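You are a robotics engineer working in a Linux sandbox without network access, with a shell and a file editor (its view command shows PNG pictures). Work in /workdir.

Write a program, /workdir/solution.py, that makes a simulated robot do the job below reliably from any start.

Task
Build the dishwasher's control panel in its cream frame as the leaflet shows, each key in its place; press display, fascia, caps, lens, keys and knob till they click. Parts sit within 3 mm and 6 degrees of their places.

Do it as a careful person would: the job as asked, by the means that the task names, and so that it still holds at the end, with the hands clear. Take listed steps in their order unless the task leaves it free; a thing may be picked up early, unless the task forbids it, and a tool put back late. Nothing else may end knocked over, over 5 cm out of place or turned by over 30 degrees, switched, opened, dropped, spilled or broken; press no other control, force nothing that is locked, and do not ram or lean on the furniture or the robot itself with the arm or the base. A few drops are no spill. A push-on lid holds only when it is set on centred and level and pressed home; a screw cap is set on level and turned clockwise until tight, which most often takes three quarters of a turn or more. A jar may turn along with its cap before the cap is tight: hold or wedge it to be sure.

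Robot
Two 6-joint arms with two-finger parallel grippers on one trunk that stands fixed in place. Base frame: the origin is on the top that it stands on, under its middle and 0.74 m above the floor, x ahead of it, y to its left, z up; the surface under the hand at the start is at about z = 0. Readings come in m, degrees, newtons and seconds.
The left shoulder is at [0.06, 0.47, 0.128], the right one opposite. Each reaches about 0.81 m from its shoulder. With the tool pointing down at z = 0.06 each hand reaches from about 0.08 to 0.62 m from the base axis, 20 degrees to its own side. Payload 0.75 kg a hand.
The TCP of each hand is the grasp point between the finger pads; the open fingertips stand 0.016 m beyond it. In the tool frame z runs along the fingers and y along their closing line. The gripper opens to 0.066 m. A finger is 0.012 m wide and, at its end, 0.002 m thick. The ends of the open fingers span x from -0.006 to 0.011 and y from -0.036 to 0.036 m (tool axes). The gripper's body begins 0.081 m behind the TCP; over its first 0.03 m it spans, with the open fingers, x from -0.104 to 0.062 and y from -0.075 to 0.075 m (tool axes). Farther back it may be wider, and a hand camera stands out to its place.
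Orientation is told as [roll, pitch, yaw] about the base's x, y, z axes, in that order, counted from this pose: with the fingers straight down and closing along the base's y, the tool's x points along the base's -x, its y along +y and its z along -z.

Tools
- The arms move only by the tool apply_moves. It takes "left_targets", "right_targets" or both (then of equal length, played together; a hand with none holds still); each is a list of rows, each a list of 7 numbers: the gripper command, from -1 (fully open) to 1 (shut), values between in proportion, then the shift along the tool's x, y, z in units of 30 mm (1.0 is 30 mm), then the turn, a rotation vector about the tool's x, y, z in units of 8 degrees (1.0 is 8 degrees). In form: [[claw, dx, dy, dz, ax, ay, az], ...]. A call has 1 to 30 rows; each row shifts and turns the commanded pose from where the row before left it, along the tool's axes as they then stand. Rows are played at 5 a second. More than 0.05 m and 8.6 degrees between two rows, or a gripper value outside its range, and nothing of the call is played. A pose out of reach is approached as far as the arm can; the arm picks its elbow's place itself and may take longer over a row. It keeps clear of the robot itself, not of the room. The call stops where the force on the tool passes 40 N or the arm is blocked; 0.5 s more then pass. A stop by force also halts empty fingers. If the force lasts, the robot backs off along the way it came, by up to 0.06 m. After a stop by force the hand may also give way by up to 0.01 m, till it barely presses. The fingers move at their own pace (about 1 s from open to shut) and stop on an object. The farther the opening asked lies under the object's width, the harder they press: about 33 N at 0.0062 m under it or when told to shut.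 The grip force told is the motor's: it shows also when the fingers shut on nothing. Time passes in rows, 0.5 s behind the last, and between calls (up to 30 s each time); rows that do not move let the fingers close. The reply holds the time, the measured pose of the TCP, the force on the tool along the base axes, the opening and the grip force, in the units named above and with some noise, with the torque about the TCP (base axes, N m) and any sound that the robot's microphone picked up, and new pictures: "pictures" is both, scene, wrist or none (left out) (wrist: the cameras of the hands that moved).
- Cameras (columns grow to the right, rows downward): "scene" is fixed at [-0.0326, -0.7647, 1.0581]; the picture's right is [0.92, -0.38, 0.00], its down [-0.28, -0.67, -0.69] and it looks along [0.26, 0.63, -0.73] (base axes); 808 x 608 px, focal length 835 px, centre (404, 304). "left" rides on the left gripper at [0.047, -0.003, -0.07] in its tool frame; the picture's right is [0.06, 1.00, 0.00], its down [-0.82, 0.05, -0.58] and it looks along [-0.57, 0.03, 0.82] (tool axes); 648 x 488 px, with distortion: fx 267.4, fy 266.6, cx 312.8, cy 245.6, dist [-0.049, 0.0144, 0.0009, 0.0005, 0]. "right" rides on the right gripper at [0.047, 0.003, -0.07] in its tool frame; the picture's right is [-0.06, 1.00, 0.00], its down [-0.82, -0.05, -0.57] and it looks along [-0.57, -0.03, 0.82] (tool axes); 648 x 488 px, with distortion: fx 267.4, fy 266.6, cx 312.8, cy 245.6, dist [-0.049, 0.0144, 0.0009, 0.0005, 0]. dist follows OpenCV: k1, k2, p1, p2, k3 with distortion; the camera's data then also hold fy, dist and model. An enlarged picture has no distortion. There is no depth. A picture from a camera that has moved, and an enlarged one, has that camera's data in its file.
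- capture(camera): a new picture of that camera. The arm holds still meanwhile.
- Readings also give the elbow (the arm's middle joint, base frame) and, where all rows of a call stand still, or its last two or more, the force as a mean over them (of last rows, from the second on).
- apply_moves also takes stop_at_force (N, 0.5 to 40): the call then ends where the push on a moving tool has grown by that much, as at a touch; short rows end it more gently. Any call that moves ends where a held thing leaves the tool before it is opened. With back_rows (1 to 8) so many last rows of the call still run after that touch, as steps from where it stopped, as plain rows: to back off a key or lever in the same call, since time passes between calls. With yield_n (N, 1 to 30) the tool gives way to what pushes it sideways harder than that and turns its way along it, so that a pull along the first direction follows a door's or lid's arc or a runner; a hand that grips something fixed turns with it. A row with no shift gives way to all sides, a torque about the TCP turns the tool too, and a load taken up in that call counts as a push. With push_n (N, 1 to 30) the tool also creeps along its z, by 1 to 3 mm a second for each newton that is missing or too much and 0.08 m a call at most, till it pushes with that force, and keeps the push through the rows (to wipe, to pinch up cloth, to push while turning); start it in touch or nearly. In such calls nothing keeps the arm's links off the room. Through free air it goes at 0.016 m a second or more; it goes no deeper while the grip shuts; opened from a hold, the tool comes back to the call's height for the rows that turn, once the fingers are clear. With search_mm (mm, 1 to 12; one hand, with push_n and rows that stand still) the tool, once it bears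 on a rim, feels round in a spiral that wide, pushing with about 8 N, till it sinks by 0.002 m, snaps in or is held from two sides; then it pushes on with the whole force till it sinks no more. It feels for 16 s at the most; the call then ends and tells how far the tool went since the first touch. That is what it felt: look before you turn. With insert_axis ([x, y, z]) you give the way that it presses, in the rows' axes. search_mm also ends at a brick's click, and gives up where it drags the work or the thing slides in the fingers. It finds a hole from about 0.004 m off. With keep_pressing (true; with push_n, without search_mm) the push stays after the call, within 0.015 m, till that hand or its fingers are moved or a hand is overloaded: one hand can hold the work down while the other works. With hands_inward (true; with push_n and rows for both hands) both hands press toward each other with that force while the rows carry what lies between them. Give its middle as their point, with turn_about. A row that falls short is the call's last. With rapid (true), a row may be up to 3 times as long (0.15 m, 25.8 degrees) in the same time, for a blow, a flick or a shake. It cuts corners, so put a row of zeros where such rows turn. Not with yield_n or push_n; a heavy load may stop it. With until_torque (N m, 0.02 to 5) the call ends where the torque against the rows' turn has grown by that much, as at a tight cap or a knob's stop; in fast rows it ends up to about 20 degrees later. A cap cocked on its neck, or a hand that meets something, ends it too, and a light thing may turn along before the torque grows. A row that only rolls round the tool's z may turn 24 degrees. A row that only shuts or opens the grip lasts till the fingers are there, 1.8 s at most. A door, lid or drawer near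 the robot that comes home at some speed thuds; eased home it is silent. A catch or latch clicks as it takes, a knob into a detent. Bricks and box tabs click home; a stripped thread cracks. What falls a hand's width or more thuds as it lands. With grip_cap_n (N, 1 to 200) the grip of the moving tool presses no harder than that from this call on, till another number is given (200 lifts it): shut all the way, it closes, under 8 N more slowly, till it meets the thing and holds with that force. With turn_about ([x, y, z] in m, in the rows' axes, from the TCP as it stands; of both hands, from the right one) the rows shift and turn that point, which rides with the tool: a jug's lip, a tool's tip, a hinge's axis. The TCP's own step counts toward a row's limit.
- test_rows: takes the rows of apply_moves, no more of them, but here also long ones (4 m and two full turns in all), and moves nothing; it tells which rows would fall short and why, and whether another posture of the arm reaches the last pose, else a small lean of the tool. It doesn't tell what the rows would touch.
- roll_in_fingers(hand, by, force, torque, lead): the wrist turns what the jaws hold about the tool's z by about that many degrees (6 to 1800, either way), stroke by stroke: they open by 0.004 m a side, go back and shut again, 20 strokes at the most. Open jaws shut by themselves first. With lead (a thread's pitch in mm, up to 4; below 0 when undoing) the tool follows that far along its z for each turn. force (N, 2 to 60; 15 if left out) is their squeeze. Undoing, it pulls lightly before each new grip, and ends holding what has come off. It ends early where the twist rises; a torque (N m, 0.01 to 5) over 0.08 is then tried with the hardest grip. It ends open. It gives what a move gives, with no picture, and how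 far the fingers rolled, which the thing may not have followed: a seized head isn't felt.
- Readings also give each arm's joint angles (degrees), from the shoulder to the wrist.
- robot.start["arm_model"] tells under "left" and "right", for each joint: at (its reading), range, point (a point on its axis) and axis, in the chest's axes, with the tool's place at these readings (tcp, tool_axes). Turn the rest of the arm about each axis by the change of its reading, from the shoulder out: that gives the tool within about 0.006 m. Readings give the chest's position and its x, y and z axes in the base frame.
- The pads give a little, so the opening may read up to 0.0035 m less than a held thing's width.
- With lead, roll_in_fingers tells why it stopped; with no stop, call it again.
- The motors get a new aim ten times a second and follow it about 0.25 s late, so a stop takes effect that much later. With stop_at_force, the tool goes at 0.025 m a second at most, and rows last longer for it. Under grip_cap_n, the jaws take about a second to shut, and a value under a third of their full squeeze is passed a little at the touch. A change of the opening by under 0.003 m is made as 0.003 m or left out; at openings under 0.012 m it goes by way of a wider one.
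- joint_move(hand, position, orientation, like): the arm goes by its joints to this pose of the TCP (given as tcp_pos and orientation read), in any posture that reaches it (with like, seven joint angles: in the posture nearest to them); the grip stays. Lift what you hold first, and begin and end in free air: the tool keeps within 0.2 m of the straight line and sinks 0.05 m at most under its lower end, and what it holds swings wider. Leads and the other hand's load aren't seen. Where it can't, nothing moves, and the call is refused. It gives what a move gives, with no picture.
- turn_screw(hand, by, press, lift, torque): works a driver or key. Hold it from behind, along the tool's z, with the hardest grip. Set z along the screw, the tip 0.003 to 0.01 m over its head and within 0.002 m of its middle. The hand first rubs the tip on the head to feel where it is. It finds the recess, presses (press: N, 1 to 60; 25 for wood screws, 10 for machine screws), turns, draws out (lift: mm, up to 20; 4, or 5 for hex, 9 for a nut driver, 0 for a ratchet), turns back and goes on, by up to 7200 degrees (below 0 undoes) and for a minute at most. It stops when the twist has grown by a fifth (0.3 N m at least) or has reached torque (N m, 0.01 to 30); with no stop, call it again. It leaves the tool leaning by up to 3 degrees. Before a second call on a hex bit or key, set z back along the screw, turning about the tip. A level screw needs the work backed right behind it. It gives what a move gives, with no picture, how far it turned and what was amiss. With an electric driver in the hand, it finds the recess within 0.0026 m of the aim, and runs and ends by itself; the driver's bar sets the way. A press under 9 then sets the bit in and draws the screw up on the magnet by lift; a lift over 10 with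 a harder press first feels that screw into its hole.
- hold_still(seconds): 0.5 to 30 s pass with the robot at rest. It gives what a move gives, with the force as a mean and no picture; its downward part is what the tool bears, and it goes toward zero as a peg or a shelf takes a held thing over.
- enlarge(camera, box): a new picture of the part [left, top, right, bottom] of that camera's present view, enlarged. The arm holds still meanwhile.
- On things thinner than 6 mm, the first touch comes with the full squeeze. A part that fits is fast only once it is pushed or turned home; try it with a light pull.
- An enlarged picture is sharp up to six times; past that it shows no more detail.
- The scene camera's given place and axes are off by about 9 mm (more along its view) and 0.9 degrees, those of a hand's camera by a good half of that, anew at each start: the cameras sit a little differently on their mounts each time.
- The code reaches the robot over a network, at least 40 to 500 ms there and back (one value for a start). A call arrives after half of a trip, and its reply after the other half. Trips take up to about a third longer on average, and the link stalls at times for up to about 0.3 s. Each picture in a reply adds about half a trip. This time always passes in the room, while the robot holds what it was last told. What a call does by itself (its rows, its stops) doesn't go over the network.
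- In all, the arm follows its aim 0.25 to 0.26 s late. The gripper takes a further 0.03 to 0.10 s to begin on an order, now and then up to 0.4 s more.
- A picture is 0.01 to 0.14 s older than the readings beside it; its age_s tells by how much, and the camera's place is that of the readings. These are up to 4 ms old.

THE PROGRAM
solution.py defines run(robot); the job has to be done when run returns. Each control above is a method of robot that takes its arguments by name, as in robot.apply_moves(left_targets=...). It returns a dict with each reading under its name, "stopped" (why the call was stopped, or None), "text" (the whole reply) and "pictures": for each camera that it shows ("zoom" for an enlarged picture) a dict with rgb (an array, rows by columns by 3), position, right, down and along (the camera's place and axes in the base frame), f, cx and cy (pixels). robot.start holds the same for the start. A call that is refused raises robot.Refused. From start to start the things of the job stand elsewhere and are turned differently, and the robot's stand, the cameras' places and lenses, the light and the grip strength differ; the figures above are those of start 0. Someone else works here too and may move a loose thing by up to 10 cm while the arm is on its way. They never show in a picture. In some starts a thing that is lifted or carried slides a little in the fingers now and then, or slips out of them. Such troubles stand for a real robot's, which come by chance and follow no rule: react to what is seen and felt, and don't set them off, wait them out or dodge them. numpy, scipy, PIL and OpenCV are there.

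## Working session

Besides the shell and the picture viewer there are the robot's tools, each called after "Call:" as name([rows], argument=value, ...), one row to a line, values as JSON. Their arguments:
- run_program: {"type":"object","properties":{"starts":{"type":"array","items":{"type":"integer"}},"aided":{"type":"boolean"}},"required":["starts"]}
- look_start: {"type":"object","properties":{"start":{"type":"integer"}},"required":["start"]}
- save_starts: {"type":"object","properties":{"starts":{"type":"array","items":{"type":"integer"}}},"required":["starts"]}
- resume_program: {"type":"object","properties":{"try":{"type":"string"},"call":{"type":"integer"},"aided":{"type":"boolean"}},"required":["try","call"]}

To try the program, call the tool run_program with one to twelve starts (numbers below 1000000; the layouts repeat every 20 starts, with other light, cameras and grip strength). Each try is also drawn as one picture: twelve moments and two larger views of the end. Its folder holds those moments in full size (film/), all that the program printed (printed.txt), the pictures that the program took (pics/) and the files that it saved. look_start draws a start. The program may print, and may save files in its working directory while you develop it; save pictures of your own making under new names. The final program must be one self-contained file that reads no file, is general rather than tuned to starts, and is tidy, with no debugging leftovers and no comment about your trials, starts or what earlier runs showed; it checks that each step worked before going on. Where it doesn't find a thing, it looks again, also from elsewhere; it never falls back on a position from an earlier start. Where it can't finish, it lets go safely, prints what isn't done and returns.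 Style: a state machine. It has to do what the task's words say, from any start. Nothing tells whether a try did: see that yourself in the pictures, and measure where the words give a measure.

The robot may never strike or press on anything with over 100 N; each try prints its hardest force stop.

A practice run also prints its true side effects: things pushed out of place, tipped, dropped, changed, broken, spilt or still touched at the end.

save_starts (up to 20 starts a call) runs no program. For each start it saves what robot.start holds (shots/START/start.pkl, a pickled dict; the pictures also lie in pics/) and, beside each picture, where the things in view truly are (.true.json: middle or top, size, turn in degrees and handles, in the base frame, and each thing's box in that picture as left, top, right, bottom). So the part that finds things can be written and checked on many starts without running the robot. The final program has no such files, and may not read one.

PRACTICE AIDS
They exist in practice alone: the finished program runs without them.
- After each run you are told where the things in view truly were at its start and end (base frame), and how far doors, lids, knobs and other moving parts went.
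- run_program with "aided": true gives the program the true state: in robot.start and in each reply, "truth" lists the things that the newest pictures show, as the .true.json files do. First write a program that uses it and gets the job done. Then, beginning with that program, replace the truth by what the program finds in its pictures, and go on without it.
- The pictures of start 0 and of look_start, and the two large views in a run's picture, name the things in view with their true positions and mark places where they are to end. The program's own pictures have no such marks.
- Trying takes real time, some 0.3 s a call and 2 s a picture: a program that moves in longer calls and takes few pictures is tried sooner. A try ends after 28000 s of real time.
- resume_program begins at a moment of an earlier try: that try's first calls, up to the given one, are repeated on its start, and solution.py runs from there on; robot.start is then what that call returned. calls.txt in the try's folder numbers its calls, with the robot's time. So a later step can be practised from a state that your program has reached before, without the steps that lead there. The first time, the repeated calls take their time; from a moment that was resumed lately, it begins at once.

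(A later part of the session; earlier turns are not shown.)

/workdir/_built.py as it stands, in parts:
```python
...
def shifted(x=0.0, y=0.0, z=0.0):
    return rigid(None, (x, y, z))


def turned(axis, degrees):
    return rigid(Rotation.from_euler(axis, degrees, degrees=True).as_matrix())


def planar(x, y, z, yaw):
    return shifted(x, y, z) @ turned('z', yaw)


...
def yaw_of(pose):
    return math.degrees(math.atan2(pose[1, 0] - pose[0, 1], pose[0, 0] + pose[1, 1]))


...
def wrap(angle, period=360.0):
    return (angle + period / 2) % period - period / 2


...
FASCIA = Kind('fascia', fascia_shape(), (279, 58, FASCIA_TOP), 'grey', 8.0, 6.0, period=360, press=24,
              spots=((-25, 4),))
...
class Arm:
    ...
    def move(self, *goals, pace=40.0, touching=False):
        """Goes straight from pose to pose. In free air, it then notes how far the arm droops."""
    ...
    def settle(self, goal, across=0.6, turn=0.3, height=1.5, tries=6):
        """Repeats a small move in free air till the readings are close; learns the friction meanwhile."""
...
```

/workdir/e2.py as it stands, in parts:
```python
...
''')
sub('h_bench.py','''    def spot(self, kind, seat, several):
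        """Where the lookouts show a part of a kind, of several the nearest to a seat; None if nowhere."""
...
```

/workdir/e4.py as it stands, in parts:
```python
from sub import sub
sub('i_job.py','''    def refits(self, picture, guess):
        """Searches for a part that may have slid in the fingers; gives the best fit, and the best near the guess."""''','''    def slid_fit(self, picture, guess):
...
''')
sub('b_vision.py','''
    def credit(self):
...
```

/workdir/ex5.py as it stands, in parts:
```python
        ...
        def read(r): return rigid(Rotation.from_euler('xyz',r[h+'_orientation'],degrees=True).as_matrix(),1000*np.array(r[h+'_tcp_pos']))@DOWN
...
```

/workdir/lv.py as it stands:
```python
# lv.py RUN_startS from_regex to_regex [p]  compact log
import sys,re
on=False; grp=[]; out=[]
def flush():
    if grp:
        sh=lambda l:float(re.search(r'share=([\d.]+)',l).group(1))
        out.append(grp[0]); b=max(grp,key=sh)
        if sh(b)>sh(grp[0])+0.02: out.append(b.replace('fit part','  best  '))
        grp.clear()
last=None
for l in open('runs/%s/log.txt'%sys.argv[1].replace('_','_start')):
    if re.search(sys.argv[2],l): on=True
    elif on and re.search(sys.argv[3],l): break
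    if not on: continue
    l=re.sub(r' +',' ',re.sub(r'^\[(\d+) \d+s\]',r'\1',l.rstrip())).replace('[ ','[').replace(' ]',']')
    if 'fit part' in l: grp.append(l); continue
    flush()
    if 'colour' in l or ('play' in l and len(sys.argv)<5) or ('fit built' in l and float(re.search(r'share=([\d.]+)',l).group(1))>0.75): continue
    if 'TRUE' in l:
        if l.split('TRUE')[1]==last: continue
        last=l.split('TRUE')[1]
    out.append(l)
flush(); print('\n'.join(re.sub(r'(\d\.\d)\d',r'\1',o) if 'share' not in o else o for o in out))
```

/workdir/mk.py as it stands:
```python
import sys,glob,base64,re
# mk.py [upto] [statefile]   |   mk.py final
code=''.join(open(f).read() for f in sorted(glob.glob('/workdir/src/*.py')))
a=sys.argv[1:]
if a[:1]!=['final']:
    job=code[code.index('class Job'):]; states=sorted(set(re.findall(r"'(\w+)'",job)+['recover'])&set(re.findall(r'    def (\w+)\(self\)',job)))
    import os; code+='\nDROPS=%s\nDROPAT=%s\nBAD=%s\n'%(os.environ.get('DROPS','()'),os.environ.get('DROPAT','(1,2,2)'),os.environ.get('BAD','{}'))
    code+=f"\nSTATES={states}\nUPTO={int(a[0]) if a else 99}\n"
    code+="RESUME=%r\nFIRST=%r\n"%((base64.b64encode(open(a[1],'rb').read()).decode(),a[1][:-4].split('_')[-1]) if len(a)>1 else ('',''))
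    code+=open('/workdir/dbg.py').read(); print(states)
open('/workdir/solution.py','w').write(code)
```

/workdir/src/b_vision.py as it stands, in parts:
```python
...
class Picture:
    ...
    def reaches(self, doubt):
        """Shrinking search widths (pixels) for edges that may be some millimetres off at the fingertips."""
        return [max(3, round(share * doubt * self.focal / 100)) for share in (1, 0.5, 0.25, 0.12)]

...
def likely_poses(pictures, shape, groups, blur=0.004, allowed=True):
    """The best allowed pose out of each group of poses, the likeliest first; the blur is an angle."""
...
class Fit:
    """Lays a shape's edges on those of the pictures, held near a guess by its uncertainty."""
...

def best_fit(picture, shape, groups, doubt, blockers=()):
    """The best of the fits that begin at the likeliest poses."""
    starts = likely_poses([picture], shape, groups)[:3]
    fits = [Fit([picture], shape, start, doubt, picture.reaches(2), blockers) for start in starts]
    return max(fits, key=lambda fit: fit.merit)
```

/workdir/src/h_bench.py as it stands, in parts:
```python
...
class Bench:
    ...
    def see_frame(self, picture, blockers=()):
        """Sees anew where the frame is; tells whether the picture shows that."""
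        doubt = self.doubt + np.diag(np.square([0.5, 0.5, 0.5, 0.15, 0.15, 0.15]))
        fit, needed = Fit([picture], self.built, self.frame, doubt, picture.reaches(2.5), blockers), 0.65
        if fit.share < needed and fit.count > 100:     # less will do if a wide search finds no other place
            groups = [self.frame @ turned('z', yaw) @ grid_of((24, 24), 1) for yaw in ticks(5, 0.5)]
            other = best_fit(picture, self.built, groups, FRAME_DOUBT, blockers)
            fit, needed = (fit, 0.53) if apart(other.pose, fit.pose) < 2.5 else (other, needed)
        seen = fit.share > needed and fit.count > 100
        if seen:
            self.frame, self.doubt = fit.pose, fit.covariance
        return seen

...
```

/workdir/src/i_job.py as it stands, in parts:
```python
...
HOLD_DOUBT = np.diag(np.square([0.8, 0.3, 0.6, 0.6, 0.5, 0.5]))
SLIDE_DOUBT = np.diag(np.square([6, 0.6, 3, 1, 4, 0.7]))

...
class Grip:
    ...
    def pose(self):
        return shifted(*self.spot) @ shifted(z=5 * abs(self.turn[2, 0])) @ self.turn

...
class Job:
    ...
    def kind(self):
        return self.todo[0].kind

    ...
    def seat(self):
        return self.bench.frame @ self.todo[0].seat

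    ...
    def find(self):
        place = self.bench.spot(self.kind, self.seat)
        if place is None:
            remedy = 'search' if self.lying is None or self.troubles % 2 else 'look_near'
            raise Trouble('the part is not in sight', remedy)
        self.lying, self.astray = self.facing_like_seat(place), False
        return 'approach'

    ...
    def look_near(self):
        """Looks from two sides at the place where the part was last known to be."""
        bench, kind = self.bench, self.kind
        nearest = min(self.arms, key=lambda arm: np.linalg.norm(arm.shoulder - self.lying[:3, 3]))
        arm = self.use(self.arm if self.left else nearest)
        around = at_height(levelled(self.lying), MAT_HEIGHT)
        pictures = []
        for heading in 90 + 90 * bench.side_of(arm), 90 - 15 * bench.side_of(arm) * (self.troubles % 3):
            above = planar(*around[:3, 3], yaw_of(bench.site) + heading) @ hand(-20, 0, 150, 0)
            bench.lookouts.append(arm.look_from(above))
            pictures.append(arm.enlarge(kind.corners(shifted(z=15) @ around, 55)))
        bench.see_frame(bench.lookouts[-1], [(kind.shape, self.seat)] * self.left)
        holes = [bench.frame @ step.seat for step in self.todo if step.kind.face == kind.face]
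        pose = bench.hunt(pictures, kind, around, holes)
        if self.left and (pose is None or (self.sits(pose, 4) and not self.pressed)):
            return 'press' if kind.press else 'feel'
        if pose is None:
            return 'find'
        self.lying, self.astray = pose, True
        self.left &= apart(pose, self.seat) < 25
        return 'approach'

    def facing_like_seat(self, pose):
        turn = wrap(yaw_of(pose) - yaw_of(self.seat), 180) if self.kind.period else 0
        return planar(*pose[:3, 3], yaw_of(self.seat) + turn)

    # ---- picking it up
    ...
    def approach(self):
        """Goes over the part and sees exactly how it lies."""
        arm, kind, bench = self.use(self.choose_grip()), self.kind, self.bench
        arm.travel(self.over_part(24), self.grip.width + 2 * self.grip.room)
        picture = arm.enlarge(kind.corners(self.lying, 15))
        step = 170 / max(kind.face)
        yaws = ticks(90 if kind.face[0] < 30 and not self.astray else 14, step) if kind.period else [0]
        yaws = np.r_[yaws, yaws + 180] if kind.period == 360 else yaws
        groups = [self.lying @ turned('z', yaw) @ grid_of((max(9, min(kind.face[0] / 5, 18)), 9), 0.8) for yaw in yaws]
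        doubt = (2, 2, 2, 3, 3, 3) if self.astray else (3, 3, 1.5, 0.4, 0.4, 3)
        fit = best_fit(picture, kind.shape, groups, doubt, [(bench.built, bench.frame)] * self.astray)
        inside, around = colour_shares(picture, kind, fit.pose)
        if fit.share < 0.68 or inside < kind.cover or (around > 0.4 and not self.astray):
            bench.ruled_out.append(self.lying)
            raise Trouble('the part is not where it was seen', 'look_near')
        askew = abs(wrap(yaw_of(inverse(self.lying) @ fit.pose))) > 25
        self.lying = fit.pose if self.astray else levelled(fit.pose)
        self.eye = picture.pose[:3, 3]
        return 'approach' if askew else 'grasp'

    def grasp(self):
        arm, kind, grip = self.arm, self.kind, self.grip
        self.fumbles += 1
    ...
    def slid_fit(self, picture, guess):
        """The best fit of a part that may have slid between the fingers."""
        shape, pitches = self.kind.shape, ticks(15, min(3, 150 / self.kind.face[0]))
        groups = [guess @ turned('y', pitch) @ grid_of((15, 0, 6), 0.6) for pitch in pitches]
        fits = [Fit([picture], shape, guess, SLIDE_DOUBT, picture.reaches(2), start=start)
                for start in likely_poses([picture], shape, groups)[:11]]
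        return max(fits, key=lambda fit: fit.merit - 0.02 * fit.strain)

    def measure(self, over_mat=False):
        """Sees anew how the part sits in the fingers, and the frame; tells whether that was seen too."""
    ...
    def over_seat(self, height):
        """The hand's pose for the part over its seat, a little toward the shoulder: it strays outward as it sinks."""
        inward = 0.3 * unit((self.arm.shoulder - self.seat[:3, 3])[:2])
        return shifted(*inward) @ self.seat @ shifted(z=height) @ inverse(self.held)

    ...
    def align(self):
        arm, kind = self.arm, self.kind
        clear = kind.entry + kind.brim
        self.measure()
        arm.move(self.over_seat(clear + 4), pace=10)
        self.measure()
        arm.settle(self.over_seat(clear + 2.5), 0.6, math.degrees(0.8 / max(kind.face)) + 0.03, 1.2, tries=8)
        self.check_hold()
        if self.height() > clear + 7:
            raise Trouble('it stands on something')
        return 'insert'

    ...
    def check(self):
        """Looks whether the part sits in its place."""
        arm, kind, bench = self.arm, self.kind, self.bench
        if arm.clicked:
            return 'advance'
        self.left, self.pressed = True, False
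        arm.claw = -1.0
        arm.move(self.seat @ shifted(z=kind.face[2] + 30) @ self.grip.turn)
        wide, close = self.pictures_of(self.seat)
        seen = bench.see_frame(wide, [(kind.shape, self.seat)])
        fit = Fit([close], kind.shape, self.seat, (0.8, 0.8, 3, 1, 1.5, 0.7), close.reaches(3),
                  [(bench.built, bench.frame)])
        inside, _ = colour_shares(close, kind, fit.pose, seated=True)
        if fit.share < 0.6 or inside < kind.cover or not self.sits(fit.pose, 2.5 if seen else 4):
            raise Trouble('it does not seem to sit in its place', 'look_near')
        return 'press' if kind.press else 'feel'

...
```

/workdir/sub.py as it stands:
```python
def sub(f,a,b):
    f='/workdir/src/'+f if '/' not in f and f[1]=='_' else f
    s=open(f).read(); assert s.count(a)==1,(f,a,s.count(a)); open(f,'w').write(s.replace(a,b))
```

```bash
cd /workdir && python3 - <<'E'
from sub import sub
sub('i_job.py','''        fit = Fit([close], kind.shape, self.seat, (0.8, 0.8, 3, 1, 1.5, 0.7), close.reaches(3),
                  [(bench.built, bench.frame)])
''','''        fit = best_of(Fit([close], kind.shape, self.seat, SEAT_DOUBT, close.reaches(reach),
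                          [(bench.built, bench.frame)], self.seat @ shifted(z=rise))
                      for reach, rise in ((3, 0), (1, 0), (1, 2)))
''')
sub('i_job.py','''SLIDE_DOUBT =''','''SEAT_DOUBT = np.diag(np.square([0.8, 0.8, 3, 1, 1.5, 0.7]))
SLIDE_DOUBT =''')
sub('i_job.py','''        fits = [Fit([picture], shape, guess, SLIDE_DOUBT, picture.reaches(2), start=start)
                for start in likely_poses([picture], shape, groups)[:11]]
        return max(fits, key=lambda fit: fit.merit - 0.02 * fit.strain)
''','''        return best_of(Fit([picture], shape, guess, SLIDE_DOUBT, picture.reaches(2), start=start)
                       for start in likely_poses([picture], shape, groups)[:11])
''')
sub('b_vision.py','''def best_fit(picture, shape, groups, doubt, blockers=()):
    """The best of the fits that begin at the likeliest poses."""
    starts = likely_poses([picture], shape, groups)[:3]
''','''def best_of(fits):
    """The fit that suits the picture best without straying far from its guess."""
    return max(fits, key=lambda fit: fit.merit - 0.02 * fit.strain)


def best_fit(picture, shape, guess, groups, doubt, blockers=()):
    """The best of the fits that begin at a guess and at the likeliest poses around it."""
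    starts = [guess] + likely_poses([picture], shape, groups)[:4]
''')
sub('h_bench.py','best_fit(picture, self.built, groups,','best_fit(picture, self.built, self.frame, groups,')
sub('i_job.py','''        fit = best_fit(picture, kind.shape, groups, doubt, [(bench.built, bench.frame)] * self.astray)
''','''        fit = best_fit(picture, kind.shape, self.lying, groups, doubt, [(bench.built, bench.frame)] * self.astray)
''')
sub('i_job.py','''        self.eye = picture.pose[:3, 3]
        return 'approach' if askew else 'grasp'
''','''        self.eye = picture.pose[:3, 3]
        if askew:
            self.lying = self.facing_like_seat(self.lying, kind.period)
        return 'approach' if askew else 'grasp'
''')
sub('i_job.py','self.lying, self.astray = self.facing_like_seat(place), False','self.lying, self.astray = self.facing_like_seat(place, min(self.kind.period, 180)), False')
sub('i_job.py','self.lying, self.astray = pose, True','self.lying, self.astray = self.facing_like_seat(pose, kind.period), True')
sub('i_job.py','''    def facing_like_seat(self, pose):
        turn = wrap(yaw_of(pose) - yaw_of(self.seat), 180) if self.kind.period else 0
        return planar(*pose[:3, 3], yaw_of(self.seat) + turn)
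''','''    def facing_like_seat(self, pose, period):
        """Of the poses that look the same after each period, the one that is least turned from the seat."""
        turn = wrap(yaw_of(self.seat) - yaw_of(pose))
        return pose @ turned('z', turn - (wrap(turn, period) if period else 0))
''')
E
grep -n "best_fit" src/*.py; grep -n -B3 -A3 "may have slid" runs/029_start232/log.txt | grep -v play | sed 's/  */ /g' | head -8;  python3 lv.py 029_232 'BRING light' 'INSERT' | head -24; python3 lv.py 029_228 'BRING fascia' 'INSERT' | head -14
```

```text
src/b_vision.py:299:def best_fit(picture, shape, guess, groups, doubt, blockers=()):
src/h_bench.py:31:            other = best_fit(picture, self.built, self.frame, groups, FRAME_DOUBT, blockers)
src/i_job.py:262:        fit = best_fit(picture, kind.shape, self.lying, groups, doubt, [(bench.built, bench.frame)] * self.astray)
116-[93 183s] fit part p93 n=115 share=0.94 moved [-1.12 -0.12 2.45 -0.03 0.64 0.04] strain 0.9
117-[93 183s] fit part p93 n=115 share=0.94 moved [-1.12 -0.12 2.45 -0.03 0.65 0.04] strain 0.9
118-[93 183s] fit part p93 n=115 share=0.94 moved [-1.12 -0.12 2.45 -0.03 0.65 0.04] strain 0.9
119:[93 183s] PRINT light guide: it may have slid in the fingers
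120-[93 183s] BRING light guide left
121-[95 186s] TRUE 0.0 50.0 foot 27.5 top 39.5 yaw -0.0 tilt 0
122-[95 186s] fit part p95 n=114 share=1.00 moved [ 0.06 -0.01 0.06 0.07 0.21 0.04] strain 0.2
--
87 BRING light guide left
89 TRUE 1.0 50.0 foot 23.5 top 36.5 yaw -0.0 tilt 1
89 fit part p89 n=114 share=1.00 moved [0.26 -0.02 -0.1 0.03 0.13 0.2] strain 0.6
89 EST [1.1 50.3 24.7 0.0 0.8 -0.6] held [-0.0 -0.0 -0.5 -0.0 -0.0 0.2]
90 ALIGN light guide left
91 TRUE -1.0 2.0 foot 27.5 top 39.5 yaw -0.0 tilt 0
91 fit part p91 n=114 share=1.00 moved [-0.05 0.03 0.12 0.03 0.09 -0.06] strain 0.5
91 EST [-0.8 2.4 28.4 0.1 -0.0 0.1] held [-0.0 0.0 -0.4 -0.0 0.0 0.1]
93 TRUE -1.0 -2.0 foot 8.5 top 19.5 yaw 1.0 tilt 0
93 fit part p93 n=115 share=0.77 moved [0.08 -0.07 0.38 -0.05 0.08 0.03] strain 1.3
93   best   p93 n=115 share=0.94 moved [-1.12 -0.12 2.45 -0.03 0.65 0.04] strain 0.9
93 PRINT light guide: it may have slid in the fingers
93 BRING light guide left
95 TRUE 0.0 50.0 foot 27.5 top 39.5 yaw -0.0 tilt 0
95 fit part p95 n=114 share=1.00 moved [0.06 -0.01 0.06 0.07 0.21 0.04] strain 0.2
95 EST [0.3 49.8 29.0 -0.0 0.4 -0.0] held [-0.0 -0.0 -0.3 0.0 0.2 0.1]
96 ALIGN light guide left
97 TRUE -1.0 0.0 foot 25.5 top 37.5 yaw -0.0 tilt 0
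97 fit part p97 n=114 share=0.97 moved [-0.07 0.09 0.03 0.1 -0.02 -0.07] strain 0.7
97 EST [-0.3 0.2 26.7 0.3 -0.0 -0.3] held [-0.0 0.0 -0.3 0.1 0.2 0.1]
99 TRUE -1.0 -1.0 foot 8.5 top 20.5 yaw -0.0 tilt 0
99 fit part p99 n=114 share=0.75 moved [0.08 -0.09 0.1 -0.41 -0.17 0.04] strain 0.9
99   best   p99 n=115 share=0.92 moved [-0.83 -0.34 3.84 -0.17 3.65 0.29] strain 1.7
99 PRINT light guide: it may have slid in the fingers
171 BRING fascia right
173 TRUE 2.0 64.0 foot 16.5 top 40.5 yaw -0.0 tilt 1
173 fit part p173 n=679 share=0.94 moved [0.04 0.02 0.22 0.29 0.13 -0.07] strain 0.7
173 EST [3.0 64.2 16.9 0.2 -0.4 -0.5] held [1.3 0.0 0.3 0.2 0.0 -0.0]
174 MISS 10 [1.6 -0.6 -9.7]
174 ALIGN fascia right
175 TRUE 0.0 2.0 foot 37.5 top 61.5 yaw -0.0 tilt 1
175 fit part p175 n=679 share=0.92 moved [-0.05 0.01 -0.05 0.07 0.03 0.03] strain 0.4
175 EST [0.6 2.1 38.7 0.1 -0.5 0.2] held [1.3 0.0 0.2 0.3 0.0 -0.0]
176 MISS 10 [2.5 1.2 9.3]
177 TRUE -2.0 3.0 foot 10.5 top 48.5 yaw -0.0 tilt 4
177 fit part p177 n=676 share=0.30 moved [0.29 0.06 -0.59 0.1 -0.46 0.15] strain 3.9
177   best   p177 n=678 share=0.92 moved [0.64 0.01 -0.05 -0.04 -3.72 0.05] strain 0.9
177 PRINT fascia: it may have slid in the fingers
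```

```bash
cd /workdir && python3 - <<'E'
from sub import sub
sub('i_job.py','''        self.measure()
        arm.move(self.over_seat(clear + 4), pace=10)
''','''        self.measure()
        if kind is FASCIA:      # the shaft passes through it long before it meets the frame
            arm.settle(self.over_seat(28), 0.8, 0.4, 2.5)
        arm.move(self.over_seat(clear + 4), pace=10)
''')
E
cp -r src bak/src_030; python3 mk.py 14 >/dev/null && python3 mock.py 012 0 | tail -4 && python3 mock.py 1 0.08 3 | tail -3 && python3 mock.py 2 0.1 5 | tail -3
```

```text
The panel is built.
layout 1 clock 736 calls 486
The panel is built.
layout 2 clock 679 calls 461
knob: the frame cannot be made out
The panel is built.
layout 1 clock 750 calls 496
circuit board: stopped in row 1: the held thing left the tool
Not done: circuit board, light guide, display, fascia, left end cap, r
layout 2 clock 350 calls 239
```

Call:
run_program(starts=[236,237,238,239,240,241,242,243], aided=true)

```text
start 236: the program ran to its end; ended at 998 s after 623 calls; force stops 0; side effects: none; picture: runs/030_start236/film.png
truly, at the start (base frame, m): circuit board middle [0.408, 0.255, 0.05], turned -90.0 degrees; light guide middle [0.323, 0.38, 0.028], turned -90.0 degrees; dial ring middle [0.485, -0.165, 0.025], turned -90.0 degrees; display module middle [0.323, 0.27, 0.028], turned -90.0 degrees; panel fascia middle [0.408, -0.185, 0.032], turned -90.0 degrees; end cap middle [0.408, 0.43, 0.031], turned -90.0 degrees; end cap middle [0.408, -0.36, 0.031], turned -90.0 degrees; display lens middle [0.481, 0.335, 0.027], turned -90.0 degrees; power key middle [0.323, -0.32, 0.029], turned -90.0 degrees; option key middle [0.323, -0.17, 0.029], turned -90.0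 degrees; option key middle [0.323, -0.27, 0.029], turned -90.0 degrees; option key middle [0.323, -0.37, 0.029], turned -90.0 degrees; start key middle [0.323, -0.22, 0.029], turned -90.0 degrees; programme knob middle [0.485, -0.255, 0.031], turned -90.0 degrees; panel frame middle [0.278, 0.035, 0.033], turned -90.0 degrees; panel kit board middle [0.363, 0.035, 0.016], turned -90.0 degrees
truly, at the end (base frame, m): circuit board middle [0.278, 0.035, 0.05], turned -90.0 degrees; dial ring middle [0.278, -0.076, 0.057], turned -90.0 degrees; panel fascia middle [0.278, 0.035, 0.049], turned -90.0 degrees; end cap middle [0.278, 0.185, 0.046], turned -90.0 degrees; end cap middle [0.278, -0.115, 0.046], turned -90.0 degrees; display lens middle [0.28, 0.017, 0.052], turned -90.0 degrees; power key middle [0.269, 0.154, 0.054], turned -90.0 degrees; option key middle [0.269, 0.123, 0.054], turned -90.0 degrees; option key middle [0.269, 0.097, 0.054], turned -90.0 degrees; option key middle [0.269, 0.071, 0.054], turned -90.0 degrees; start key middle [0.269, -0.035, 0.054], turned -90.0 degrees; programme knob middle [0.279, -0.075, 0.07], turned -90.0 degrees
Half key: the part is not where it was seen
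dial ring: it does not seem to sit in its place
The panel is built.

start 237: the program ran to its end; ended at 963 s after 589 calls; force stops 0; side effects: none; picture: runs/030_start237/film.png
truly, at the start (base frame, m): circuit board middle [0.408, 0.255, 0.05], turned -90.0 degrees; light guide middle [0.323, 0.38, 0.028], turned -90.0 degrees; dial ring middle [0.485, -0.165, 0.025], turned -90.0 degrees; display module middle [0.323, 0.27, 0.028], turned -90.0 degrees; panel fascia middle [0.408, -0.185, 0.032], turned -90.0 degrees; end cap middle [0.408, 0.43, 0.031], turned -90.0 degrees; end cap middle [0.408, -0.36, 0.031], turned -90.0 degrees; display lens middle [0.481, 0.335, 0.027], turned -90.0 degrees; power key middle [0.323, -0.32, 0.029], turned -90.0 degrees; option key middle [0.323, -0.17, 0.029], turned -90.0 degrees; option key middle [0.323, -0.27, 0.029], turned -90.0 degrees; option key middle [0.323, -0.37, 0.029], turned -90.0 degrees; start key middle [0.323, -0.22, 0.029], turned -90.0 degrees; programme knob middle [0.485, -0.255, 0.031], turned -90.0 degrees; panel frame middle [0.278, 0.035, 0.033], turned -90.0 degrees; panel kit board middle [0.363, 0.035, 0.016], turned -90.0 degrees
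truly, at the end (base frame, m): circuit board middle [0.278, 0.035, 0.05], turned -90.0 degrees; dial ring middle [0.278, -0.075, 0.057], turned -89.0 degrees; panel fascia middle [0.278, 0.035, 0.049], turned -90.0 degrees; end cap middle [0.278, 0.186, 0.046], turned -90.0 degrees; end cap middle [0.278, -0.115, 0.046], turned -91.0 degrees; display lens middle [0.28, 0.017, 0.052], turned -90.0 degrees; power key middle [0.269, 0.154, 0.054], turned -89.0 degrees; option key middle [0.269, 0.123, 0.054], turned -90.0 degrees; option key middle [0.269, 0.097, 0.054], turned -90.0 degrees; option key middle [0.269, 0.071, 0.054], turned -89.0 degrees; start key middle [0.269, -0.035, 0.054], turned -90.0 degrees; programme knob middle [0.279, -0.075, 0.07], turned -90.0 degrees
fascia: the part is not where it was seen
The panel is built.

start 238: the program ran to its end; ended at 923 s after 598 calls; force stops 0; side effects: none; picture: runs/030_start238/film.png
truly, at the start (base frame, m): circuit board middle [0.408, 0.255, 0.05], turned -90.0 degrees; light guide middle [0.323, 0.38, 0.028], turned -90.0 degrees; dial ring middle [0.485, -0.165, 0.025], turned -90.0 degrees; display module middle [0.323, 0.27, 0.028], turned -90.0 degrees; panel fascia middle [0.408, -0.185, 0.032], turned -90.0 degrees; end cap middle [0.408, 0.43, 0.031], turned -90.0 degrees; end cap middle [0.408, -0.36, 0.031], turned -90.0 degrees; display lens middle [0.481, 0.335, 0.027], turned -90.0 degrees; power key middle [0.323, -0.32, 0.029], turned -90.0 degrees; option key middle [0.323, -0.17, 0.029], turned -90.0 degrees; option key middle [0.323, -0.27, 0.029], turned -90.0 degrees; option key middle [0.323, -0.37, 0.029], turned -90.0 degrees; start key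 middle [0.323, -0.22, 0.029], turned -90.0 degrees; programme knob middle [0.485, -0.255, 0.031], turned -90.0 degrees; panel frame middle [0.278, 0.035, 0.033], turned -90.0 degrees; panel kit board middle [0.363, 0.035, 0.016], turned -90.0 degrees
truly, at the end (base frame, m): circuit board middle [0.279, 0.035, 0.05], turned -90.0 degrees; dial ring middle [0.278, -0.075, 0.057], turned -90.0 degrees; panel fascia middle [0.279, 0.035, 0.049], turned -90.0 degrees; end cap middle [0.279, 0.185, 0.047], turned -89.0 degrees; end cap middle [0.279, -0.115, 0.046], turned -90.0 degrees; display lens middle [0.281, 0.017, 0.052], turned -90.0 degrees; power key middle [0.269, 0.154, 0.054], turned -90.0 degrees; option key middle [0.269, 0.123, 0.054], turned -90.0 degrees; option key middle [0.269, 0.097, 0.054], turned -90.0 degrees; option key middle [0.27, 0.071, 0.054], turned -89.0 degrees; start key middle [0.27, -0.035, 0.054], turned -90.0 degrees; programme knob middle [0.279, -0.075, 0.07], turned -88.0 degrees
fascia: stopped in row 6 (right hand): the held thing left the tool
The panel is built.

start 239: the program ran to its end; ended at 1022 s after 587 calls; force stops 0; side effects: none; picture: runs/030_start239/film.png
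truly, at the start (base frame, m): circuit board middle [0.408, 0.255, 0.05], turned -90.0 degrees; light guide middle [0.323, 0.38, 0.028], turned -90.0 degrees; dial ring middle [0.485, -0.165, 0.025], turned -90.0 degrees; display module middle [0.323, 0.27, 0.028], turned -90.0 degrees; panel fascia middle [0.408, -0.185, 0.032], turned -90.0 degrees; end cap middle [0.408, 0.43, 0.031], turned -90.0 degrees; end cap middle [0.408, -0.36, 0.031], turned -90.0 degrees; power key middle [0.323, -0.32, 0.029], turned -90.0 degrees; option key middle [0.323, -0.17, 0.029], turned -90.0 degrees; option key middle [0.323, -0.27, 0.029], turned -90.0 degrees; option key middle [0.323, -0.37, 0.029], turned -90.0 degrees; start key middle [0.323, -0.22, 0.029], turned -90.0 degrees; programme knob middle [0.485, -0.255, 0.031], turned -90.0 degrees; panel frame middle [0.278, 0.035, 0.033], turned -90.0 degrees; panel kit board middle [0.363, 0.035, 0.016], turned -90.0 degrees; panel leaflet middle [0.638, 0.035, 0.133], turned -90.0 degrees
truly, at the end (base frame, m): circuit board middle [0.277, 0.034, 0.05], turned -90.0 degrees; dial ring middle [0.278, -0.076, 0.057], turned -89.0 degrees; panel fascia middle [0.277, 0.035, 0.049], turned -90.0 degrees; end cap middle [0.277, 0.185, 0.046], turned -90.0 degrees; end cap middle [0.277, -0.116, 0.046], turned -90.0 degrees; display lens middle [0.279, 0.017, 0.052], turned -90.0 degrees; power key middle [0.268, 0.153, 0.054], turned -90.0 degrees; option key middle [0.268, 0.122, 0.054], turned -90.0 degrees; option key middle [0.268, 0.096, 0.054], turned -90.0 degrees; option key middle [0.268, 0.07, 0.054], turned -90.0 degrees; start key middle [0.269, -0.036, 0.054], turned -90.0 degrees; programme knob middle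 [0.278, -0.076, 0.07], turned -90.0 degrees
Half key: the part is not where it was seen
The panel is built.

start 240: the program ran to its end; ended at 943 s after 614 calls; force stops 0; side effects: none; picture: runs/030_start240/film.png
truly, at the start (base frame, m): circuit board middle [0.408, 0.305, 0.05], turned -90.0 degrees; light guide middle [0.323, 0.43, 0.028], turned -90.0 degrees; dial ring middle [0.485, -0.115, 0.025], turned -90.0 degrees; display module middle [0.323, 0.32, 0.028], turned -90.0 degrees; panel fascia middle [0.408, -0.135, 0.032], turned -90.0 degrees; end cap middle [0.408, 0.48, 0.031], turned -90.0 degrees; end cap middle [0.408, -0.31, 0.031], turned -90.0 degrees; display lens middle [0.481, 0.385, 0.027], turned -90.0 degrees; power key middle [0.323, -0.27, 0.029], turned -90.0 degrees; option key middle [0.323, -0.12, 0.029], turned -90.0 degrees; option key middle [0.323, -0.22, 0.029], turned -90.0 degrees; option key middle [0.323, -0.32, 0.029], turned -90.0 degrees; start key middle [0.323, -0.17, 0.029], turned -90.0 degrees; programme knob middle [0.485, -0.205, 0.031], turned -90.0 degrees; panel frame middle [0.278, 0.085, 0.033], turned -90.0 degrees; panel kit board middle [0.363, 0.085, 0.016], turned -90.0 degrees
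truly, at the end (base frame, m): circuit board middle [0.277, 0.084, 0.05], turned -90.0 degrees; dial ring middle [0.277, -0.026, 0.057], turned -89.0 degrees; panel fascia middle [0.278, 0.084, 0.049], turned -90.0 degrees; end cap middle [0.277, 0.235, 0.046], turned -90.0 degrees; end cap middle [0.278, -0.066, 0.046], turned -90.0 degrees; display lens middle [0.28, 0.066, 0.052], turned -90.0 degrees; power key middle [0.268, 0.203, 0.054], turned -89.0 degrees; option key middle [0.268, 0.172, 0.054], turned -89.0 degrees; option key middle [0.268, 0.146, 0.054], turned -90.0 degrees; option key middle [0.268, 0.12, 0.054], turned -90.0 degrees; start key middle [0.269, 0.014, 0.054], turned -90.0 degrees; programme knob middle [0.277, -0.026, 0.07], turned -92.0 degrees; panel frame middle [0.278, 0.084, 0.033], turned -90.0 degrees; panel kit board middle [0.363, 0.085, 0.016], turned -90.0 degrees
On/Off key: the part is not where it was seen
The panel is built.

start 241: the program ran to its end; ended at 958 s after 565 calls; force stops 0; side effects: none; picture: runs/030_start241/film.png
truly, at the start (base frame, m): circuit board middle [0.408, 0.255, 0.05], turned -90.0 degrees; light guide middle [0.323, 0.38, 0.028], turned -90.0 degrees; dial ring middle [0.485, -0.165, 0.025], turned -90.0 degrees; display module middle [0.323, 0.27, 0.028], turned -90.0 degrees; panel fascia middle [0.408, -0.185, 0.032], turned -90.0 degrees; end cap middle [0.408, 0.43, 0.031], turned -90.0 degrees; end cap middle [0.408, -0.36, 0.031], turned -90.0 degrees; display lens middle [0.481, 0.335, 0.027], turned -90.0 degrees; power key middle [0.323, -0.32, 0.029], turned -90.0 degrees; option key middle [0.323, -0.17, 0.029], turned -90.0 degrees;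 option key middle [0.323, -0.27, 0.029], turned -90.0 degrees; option key middle [0.323, -0.37, 0.029], turned -90.0 degrees; start key middle [0.323, -0.22, 0.029], turned -90.0 degrees; programme knob middle [0.485, -0.255, 0.031], turned -90.0 degrees; panel frame middle [0.278, 0.035, 0.033], turned -90.0 degrees; panel kit board middle [0.363, 0.035, 0.016], turned -90.0 degrees
truly, at the end (base frame, m): circuit board middle [0.278, 0.036, 0.05], turned -90.0 degrees; dial ring middle [0.277, -0.075, 0.057], turned -88.0 degrees; panel fascia middle [0.278, 0.035, 0.049], turned -90.0 degrees; end cap middle [0.278, 0.186, 0.046], turned -90.0 degrees; end cap middle [0.278, -0.115, 0.046], turned -90.0 degrees; display lens middle [0.28, 0.017, 0.052], turned -90.0 degrees; power key middle [0.269, 0.154, 0.054], turned -90.0 degrees; option key middle [0.269, 0.123, 0.054], turned -90.0 degrees; option key middle [0.269, 0.097, 0.054], turned -90.0 degrees; option key middle [0.269, 0.071, 0.054], turned -91.0 degrees; start key middle [0.269, -0.035, 0.054], turned -90.0 degrees; programme knob middle [0.278, -0.074, 0.07], turned -90.0 degrees
The panel is built.

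start 242: the program ran to its end; ended at 979 s after 565 calls; force stops 0; side effects: none; picture: runs/030_start242/film.png
truly, at the start (base frame, m): circuit board middle [0.408, 0.205, 0.05], turned -90.0 degrees; light guide middle [0.323, 0.33, 0.028], turned -90.0 degrees; dial ring middle [0.485, -0.215, 0.025], turned -90.0 degrees; display module middle [0.323, 0.22, 0.028], turned -90.0 degrees; panel fascia middle [0.408, -0.235, 0.032], turned -90.0 degrees; end cap middle [0.408, 0.38, 0.031], turned -90.0 degrees; end cap middle [0.408, -0.41, 0.031], turned -90.0 degrees; display lens middle [0.481, 0.285, 0.027], turned -90.0 degrees; power key middle [0.323, -0.37, 0.029], turned -90.0 degrees; option key middle [0.323, -0.22, 0.029], turned -90.0 degrees; option key middle [0.323, -0.32, 0.029], turned -90.0 degrees; option key middle [0.323, -0.42, 0.029], turned -90.0 degrees; start key middle [0.323, -0.27, 0.029], turned -90.0 degrees; programme knob middle [0.485, -0.305, 0.031], turned -90.0 degrees; panel frame middle [0.278, -0.015, 0.033], turned -90.0 degrees; panel kit board middle [0.363, -0.015, 0.016], turned -90.0 degrees
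truly, at the end (base frame, m): circuit board middle [0.278, -0.014, 0.05], turned -90.0 degrees; dial ring middle [0.278, -0.125, 0.057], turned -87.0 degrees; panel fascia middle [0.278, -0.015, 0.049], turned -90.0 degrees; end cap middle [0.278, -0.165, 0.046], turned -90.0 degrees; display lens middle [0.28, -0.033, 0.052], turned -90.0 degrees; power key middle [0.268, 0.104, 0.054], turned -89.0 degrees; option key middle [0.269, 0.073, 0.054], turned -89.0 degrees; option key middle [0.269, 0.047, 0.054], turned -90.0 degrees; option key middle [0.269, 0.021, 0.054], turned -90.0 degrees; start key middle [0.269, -0.085, 0.054], turned -90.0 degrees; programme knob middle [0.279, -0.124, 0.07], turned -90.0 degrees
lens: stopped in row 9 (left hand): the held thing left the tool
The panel is built.

start 243: the program ran to its end; ended at 992 s after 609 calls; force stops 0; side effects: none; picture: runs/030_start243/film.png
truly, at the start (base frame, m): circuit board middle [0.408, 0.255, 0.05], turned -90.0 degrees; light guide middle [0.323, 0.38, 0.028], turned -90.0 degrees; dial ring middle [0.485, -0.165, 0.025], turned -90.0 degrees; display module middle [0.323, 0.27, 0.028], turned -90.0 degrees; panel fascia middle [0.408, -0.185, 0.032], turned -90.0 degrees; end cap middle [0.408, 0.43, 0.031], turned -90.0 degrees; end cap middle [0.408, -0.36, 0.031], turned -90.0 degrees; display lens middle [0.481, 0.335, 0.027], turned -90.0 degrees; power key middle [0.323, -0.32, 0.029], turned -90.0 degrees; option key middle [0.323, -0.17, 0.029], turned -90.0 degrees; option key middle [0.323, -0.27, 0.029], turned -90.0 degrees; option key middle [0.323, -0.37, 0.029], turned -90.0 degrees; start key middle [0.323, -0.22, 0.029], turned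 -90.0 degrees; programme knob middle [0.485, -0.255, 0.031], turned -90.0 degrees; panel frame middle [0.278, 0.035, 0.033], turned -90.0 degrees; panel kit board middle [0.363, 0.035, 0.016], turned -90.0 degrees
truly, at the end (base frame, m): circuit board middle [0.278, 0.034, 0.05], turned -90.0 degrees; dial ring middle [0.278, -0.076, 0.057], turned -91.0 degrees; panel fascia middle [0.278, 0.034, 0.049], turned -90.0 degrees; end cap middle [0.278, 0.185, 0.046], turned -90.0 degrees; end cap middle [0.278, -0.116, 0.046], turned -90.0 degrees; display lens middle [0.28, 0.016, 0.052], turned -90.0 degrees; power key middle [0.269, 0.153, 0.054], turned -90.0 degrees; option key middle [0.269, 0.122, 0.054], turned -91.0 degrees; option key middle [0.269, 0.096, 0.054], turned -90.0 degrees; option key middle [0.269, 0.07, 0.054], turned -90.0 degrees; start key middle [0.269, -0.036, 0.054], turned -90.0 degrees; programme knob middle [0.277, -0.076, 0.07], turned -90.0 degrees
The panel is built.
```

```bash
cd /workdir && grep -A60 'CHECK left end cap' runs/030_start242/log.txt | grep -m3 'TRUE\|snap\|ADVANCE' | sed 's/  */ /g'; ls runs/030_start242/film | tail -4; python3 mk.py final; wc -l solution.py; awk 'length>120' solution.py | wc -l; python3 -m pyflakes solution.py 2>&1 | head; grep -n "open(\|pickle\|truth\|log(" solution.py; python3 - <<'E'
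import re,ast
s=open('/workdir/solution.py').read(); t=ast.parse(s)
names=[n.name for n in ast.walk(t) if isinstance(n,(ast.FunctionDef,ast.ClassDef))]+[x.id for n in t.body if isinstance(n,ast.Assign) for x in ast.walk(n.targets[0]) if isinstance(x,ast.Name)]
print('unused:',[n for n in set(names) if len(re.findall(r'\b'+n+r'\b',s))<2])
E
python3 mock.py 0 0 | tail -2
```

```text
[205 386s] TRUE 0.0 1.0 foot 1.0 top 18.0 yaw -0.0 tilt 0
[206 386s] TRUE 0.0 1.0 foot 1.0 top 18.0 yaw -0.0 tilt 0
[212 397s] SAYS heard: snap
08_610s.png
09_792s.png
10_879s.png
11_979s.png
1761 solution.py
0
python3.13: No module named pyflakes
1006:    blueness = np.log((rgb[:, 2] + 8) / (rgb[:, 0] + 8))
1012:    ratio = np.log((rgb + 8) / (mat + 8))
unused: []
The panel is built.
layout 0 clock 787 calls 508
```

View /workdir/runs/030_start242/film.png

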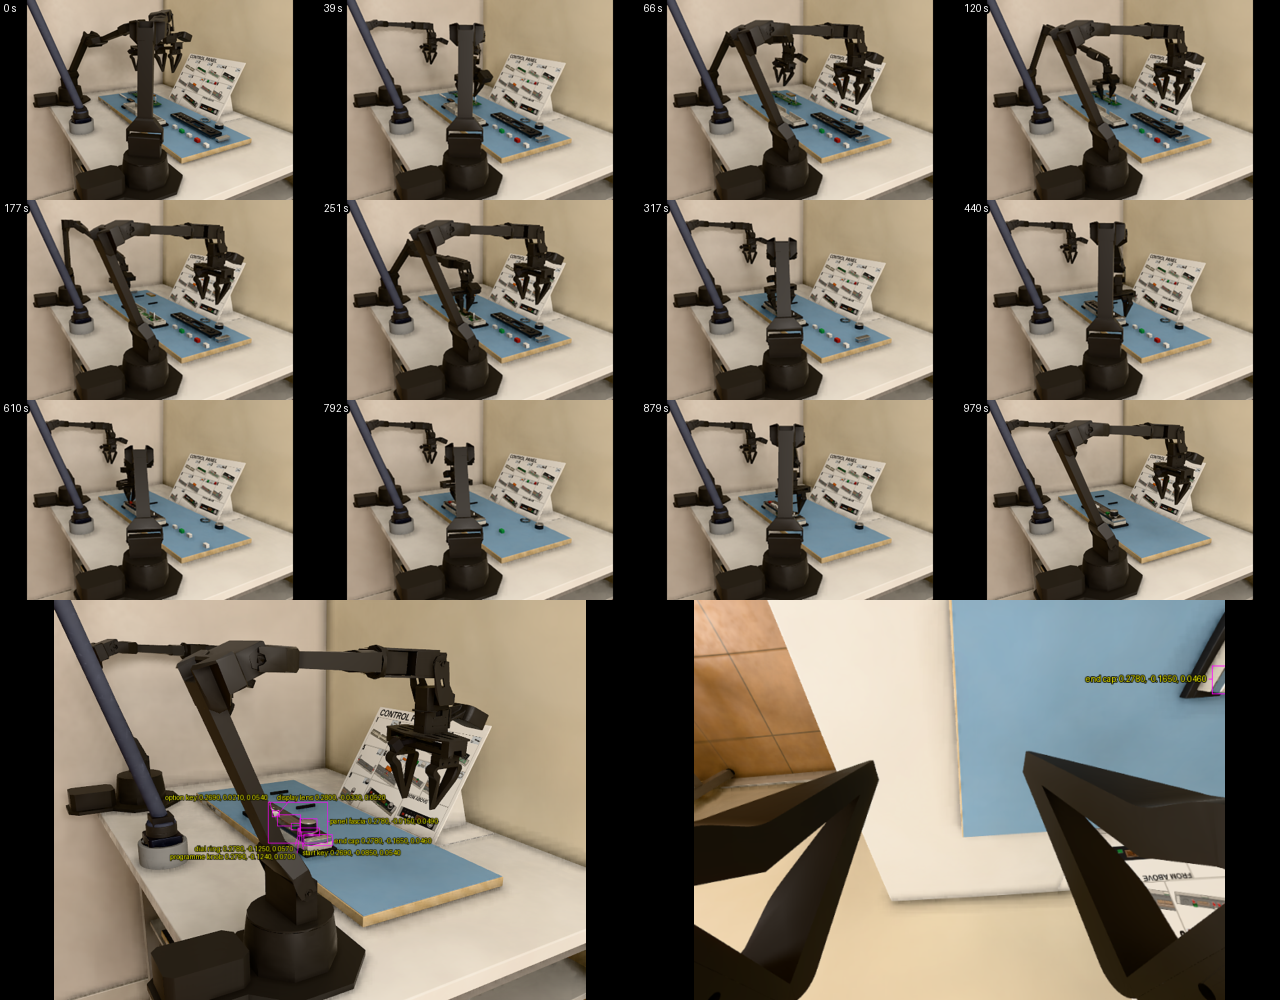

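```bash
cd /workdir && cp solution.py bak/final_031.py && md5sum solution.py
```

```text
4cc2a01f3b92083b1d63a0c023957e10  solution.py
```

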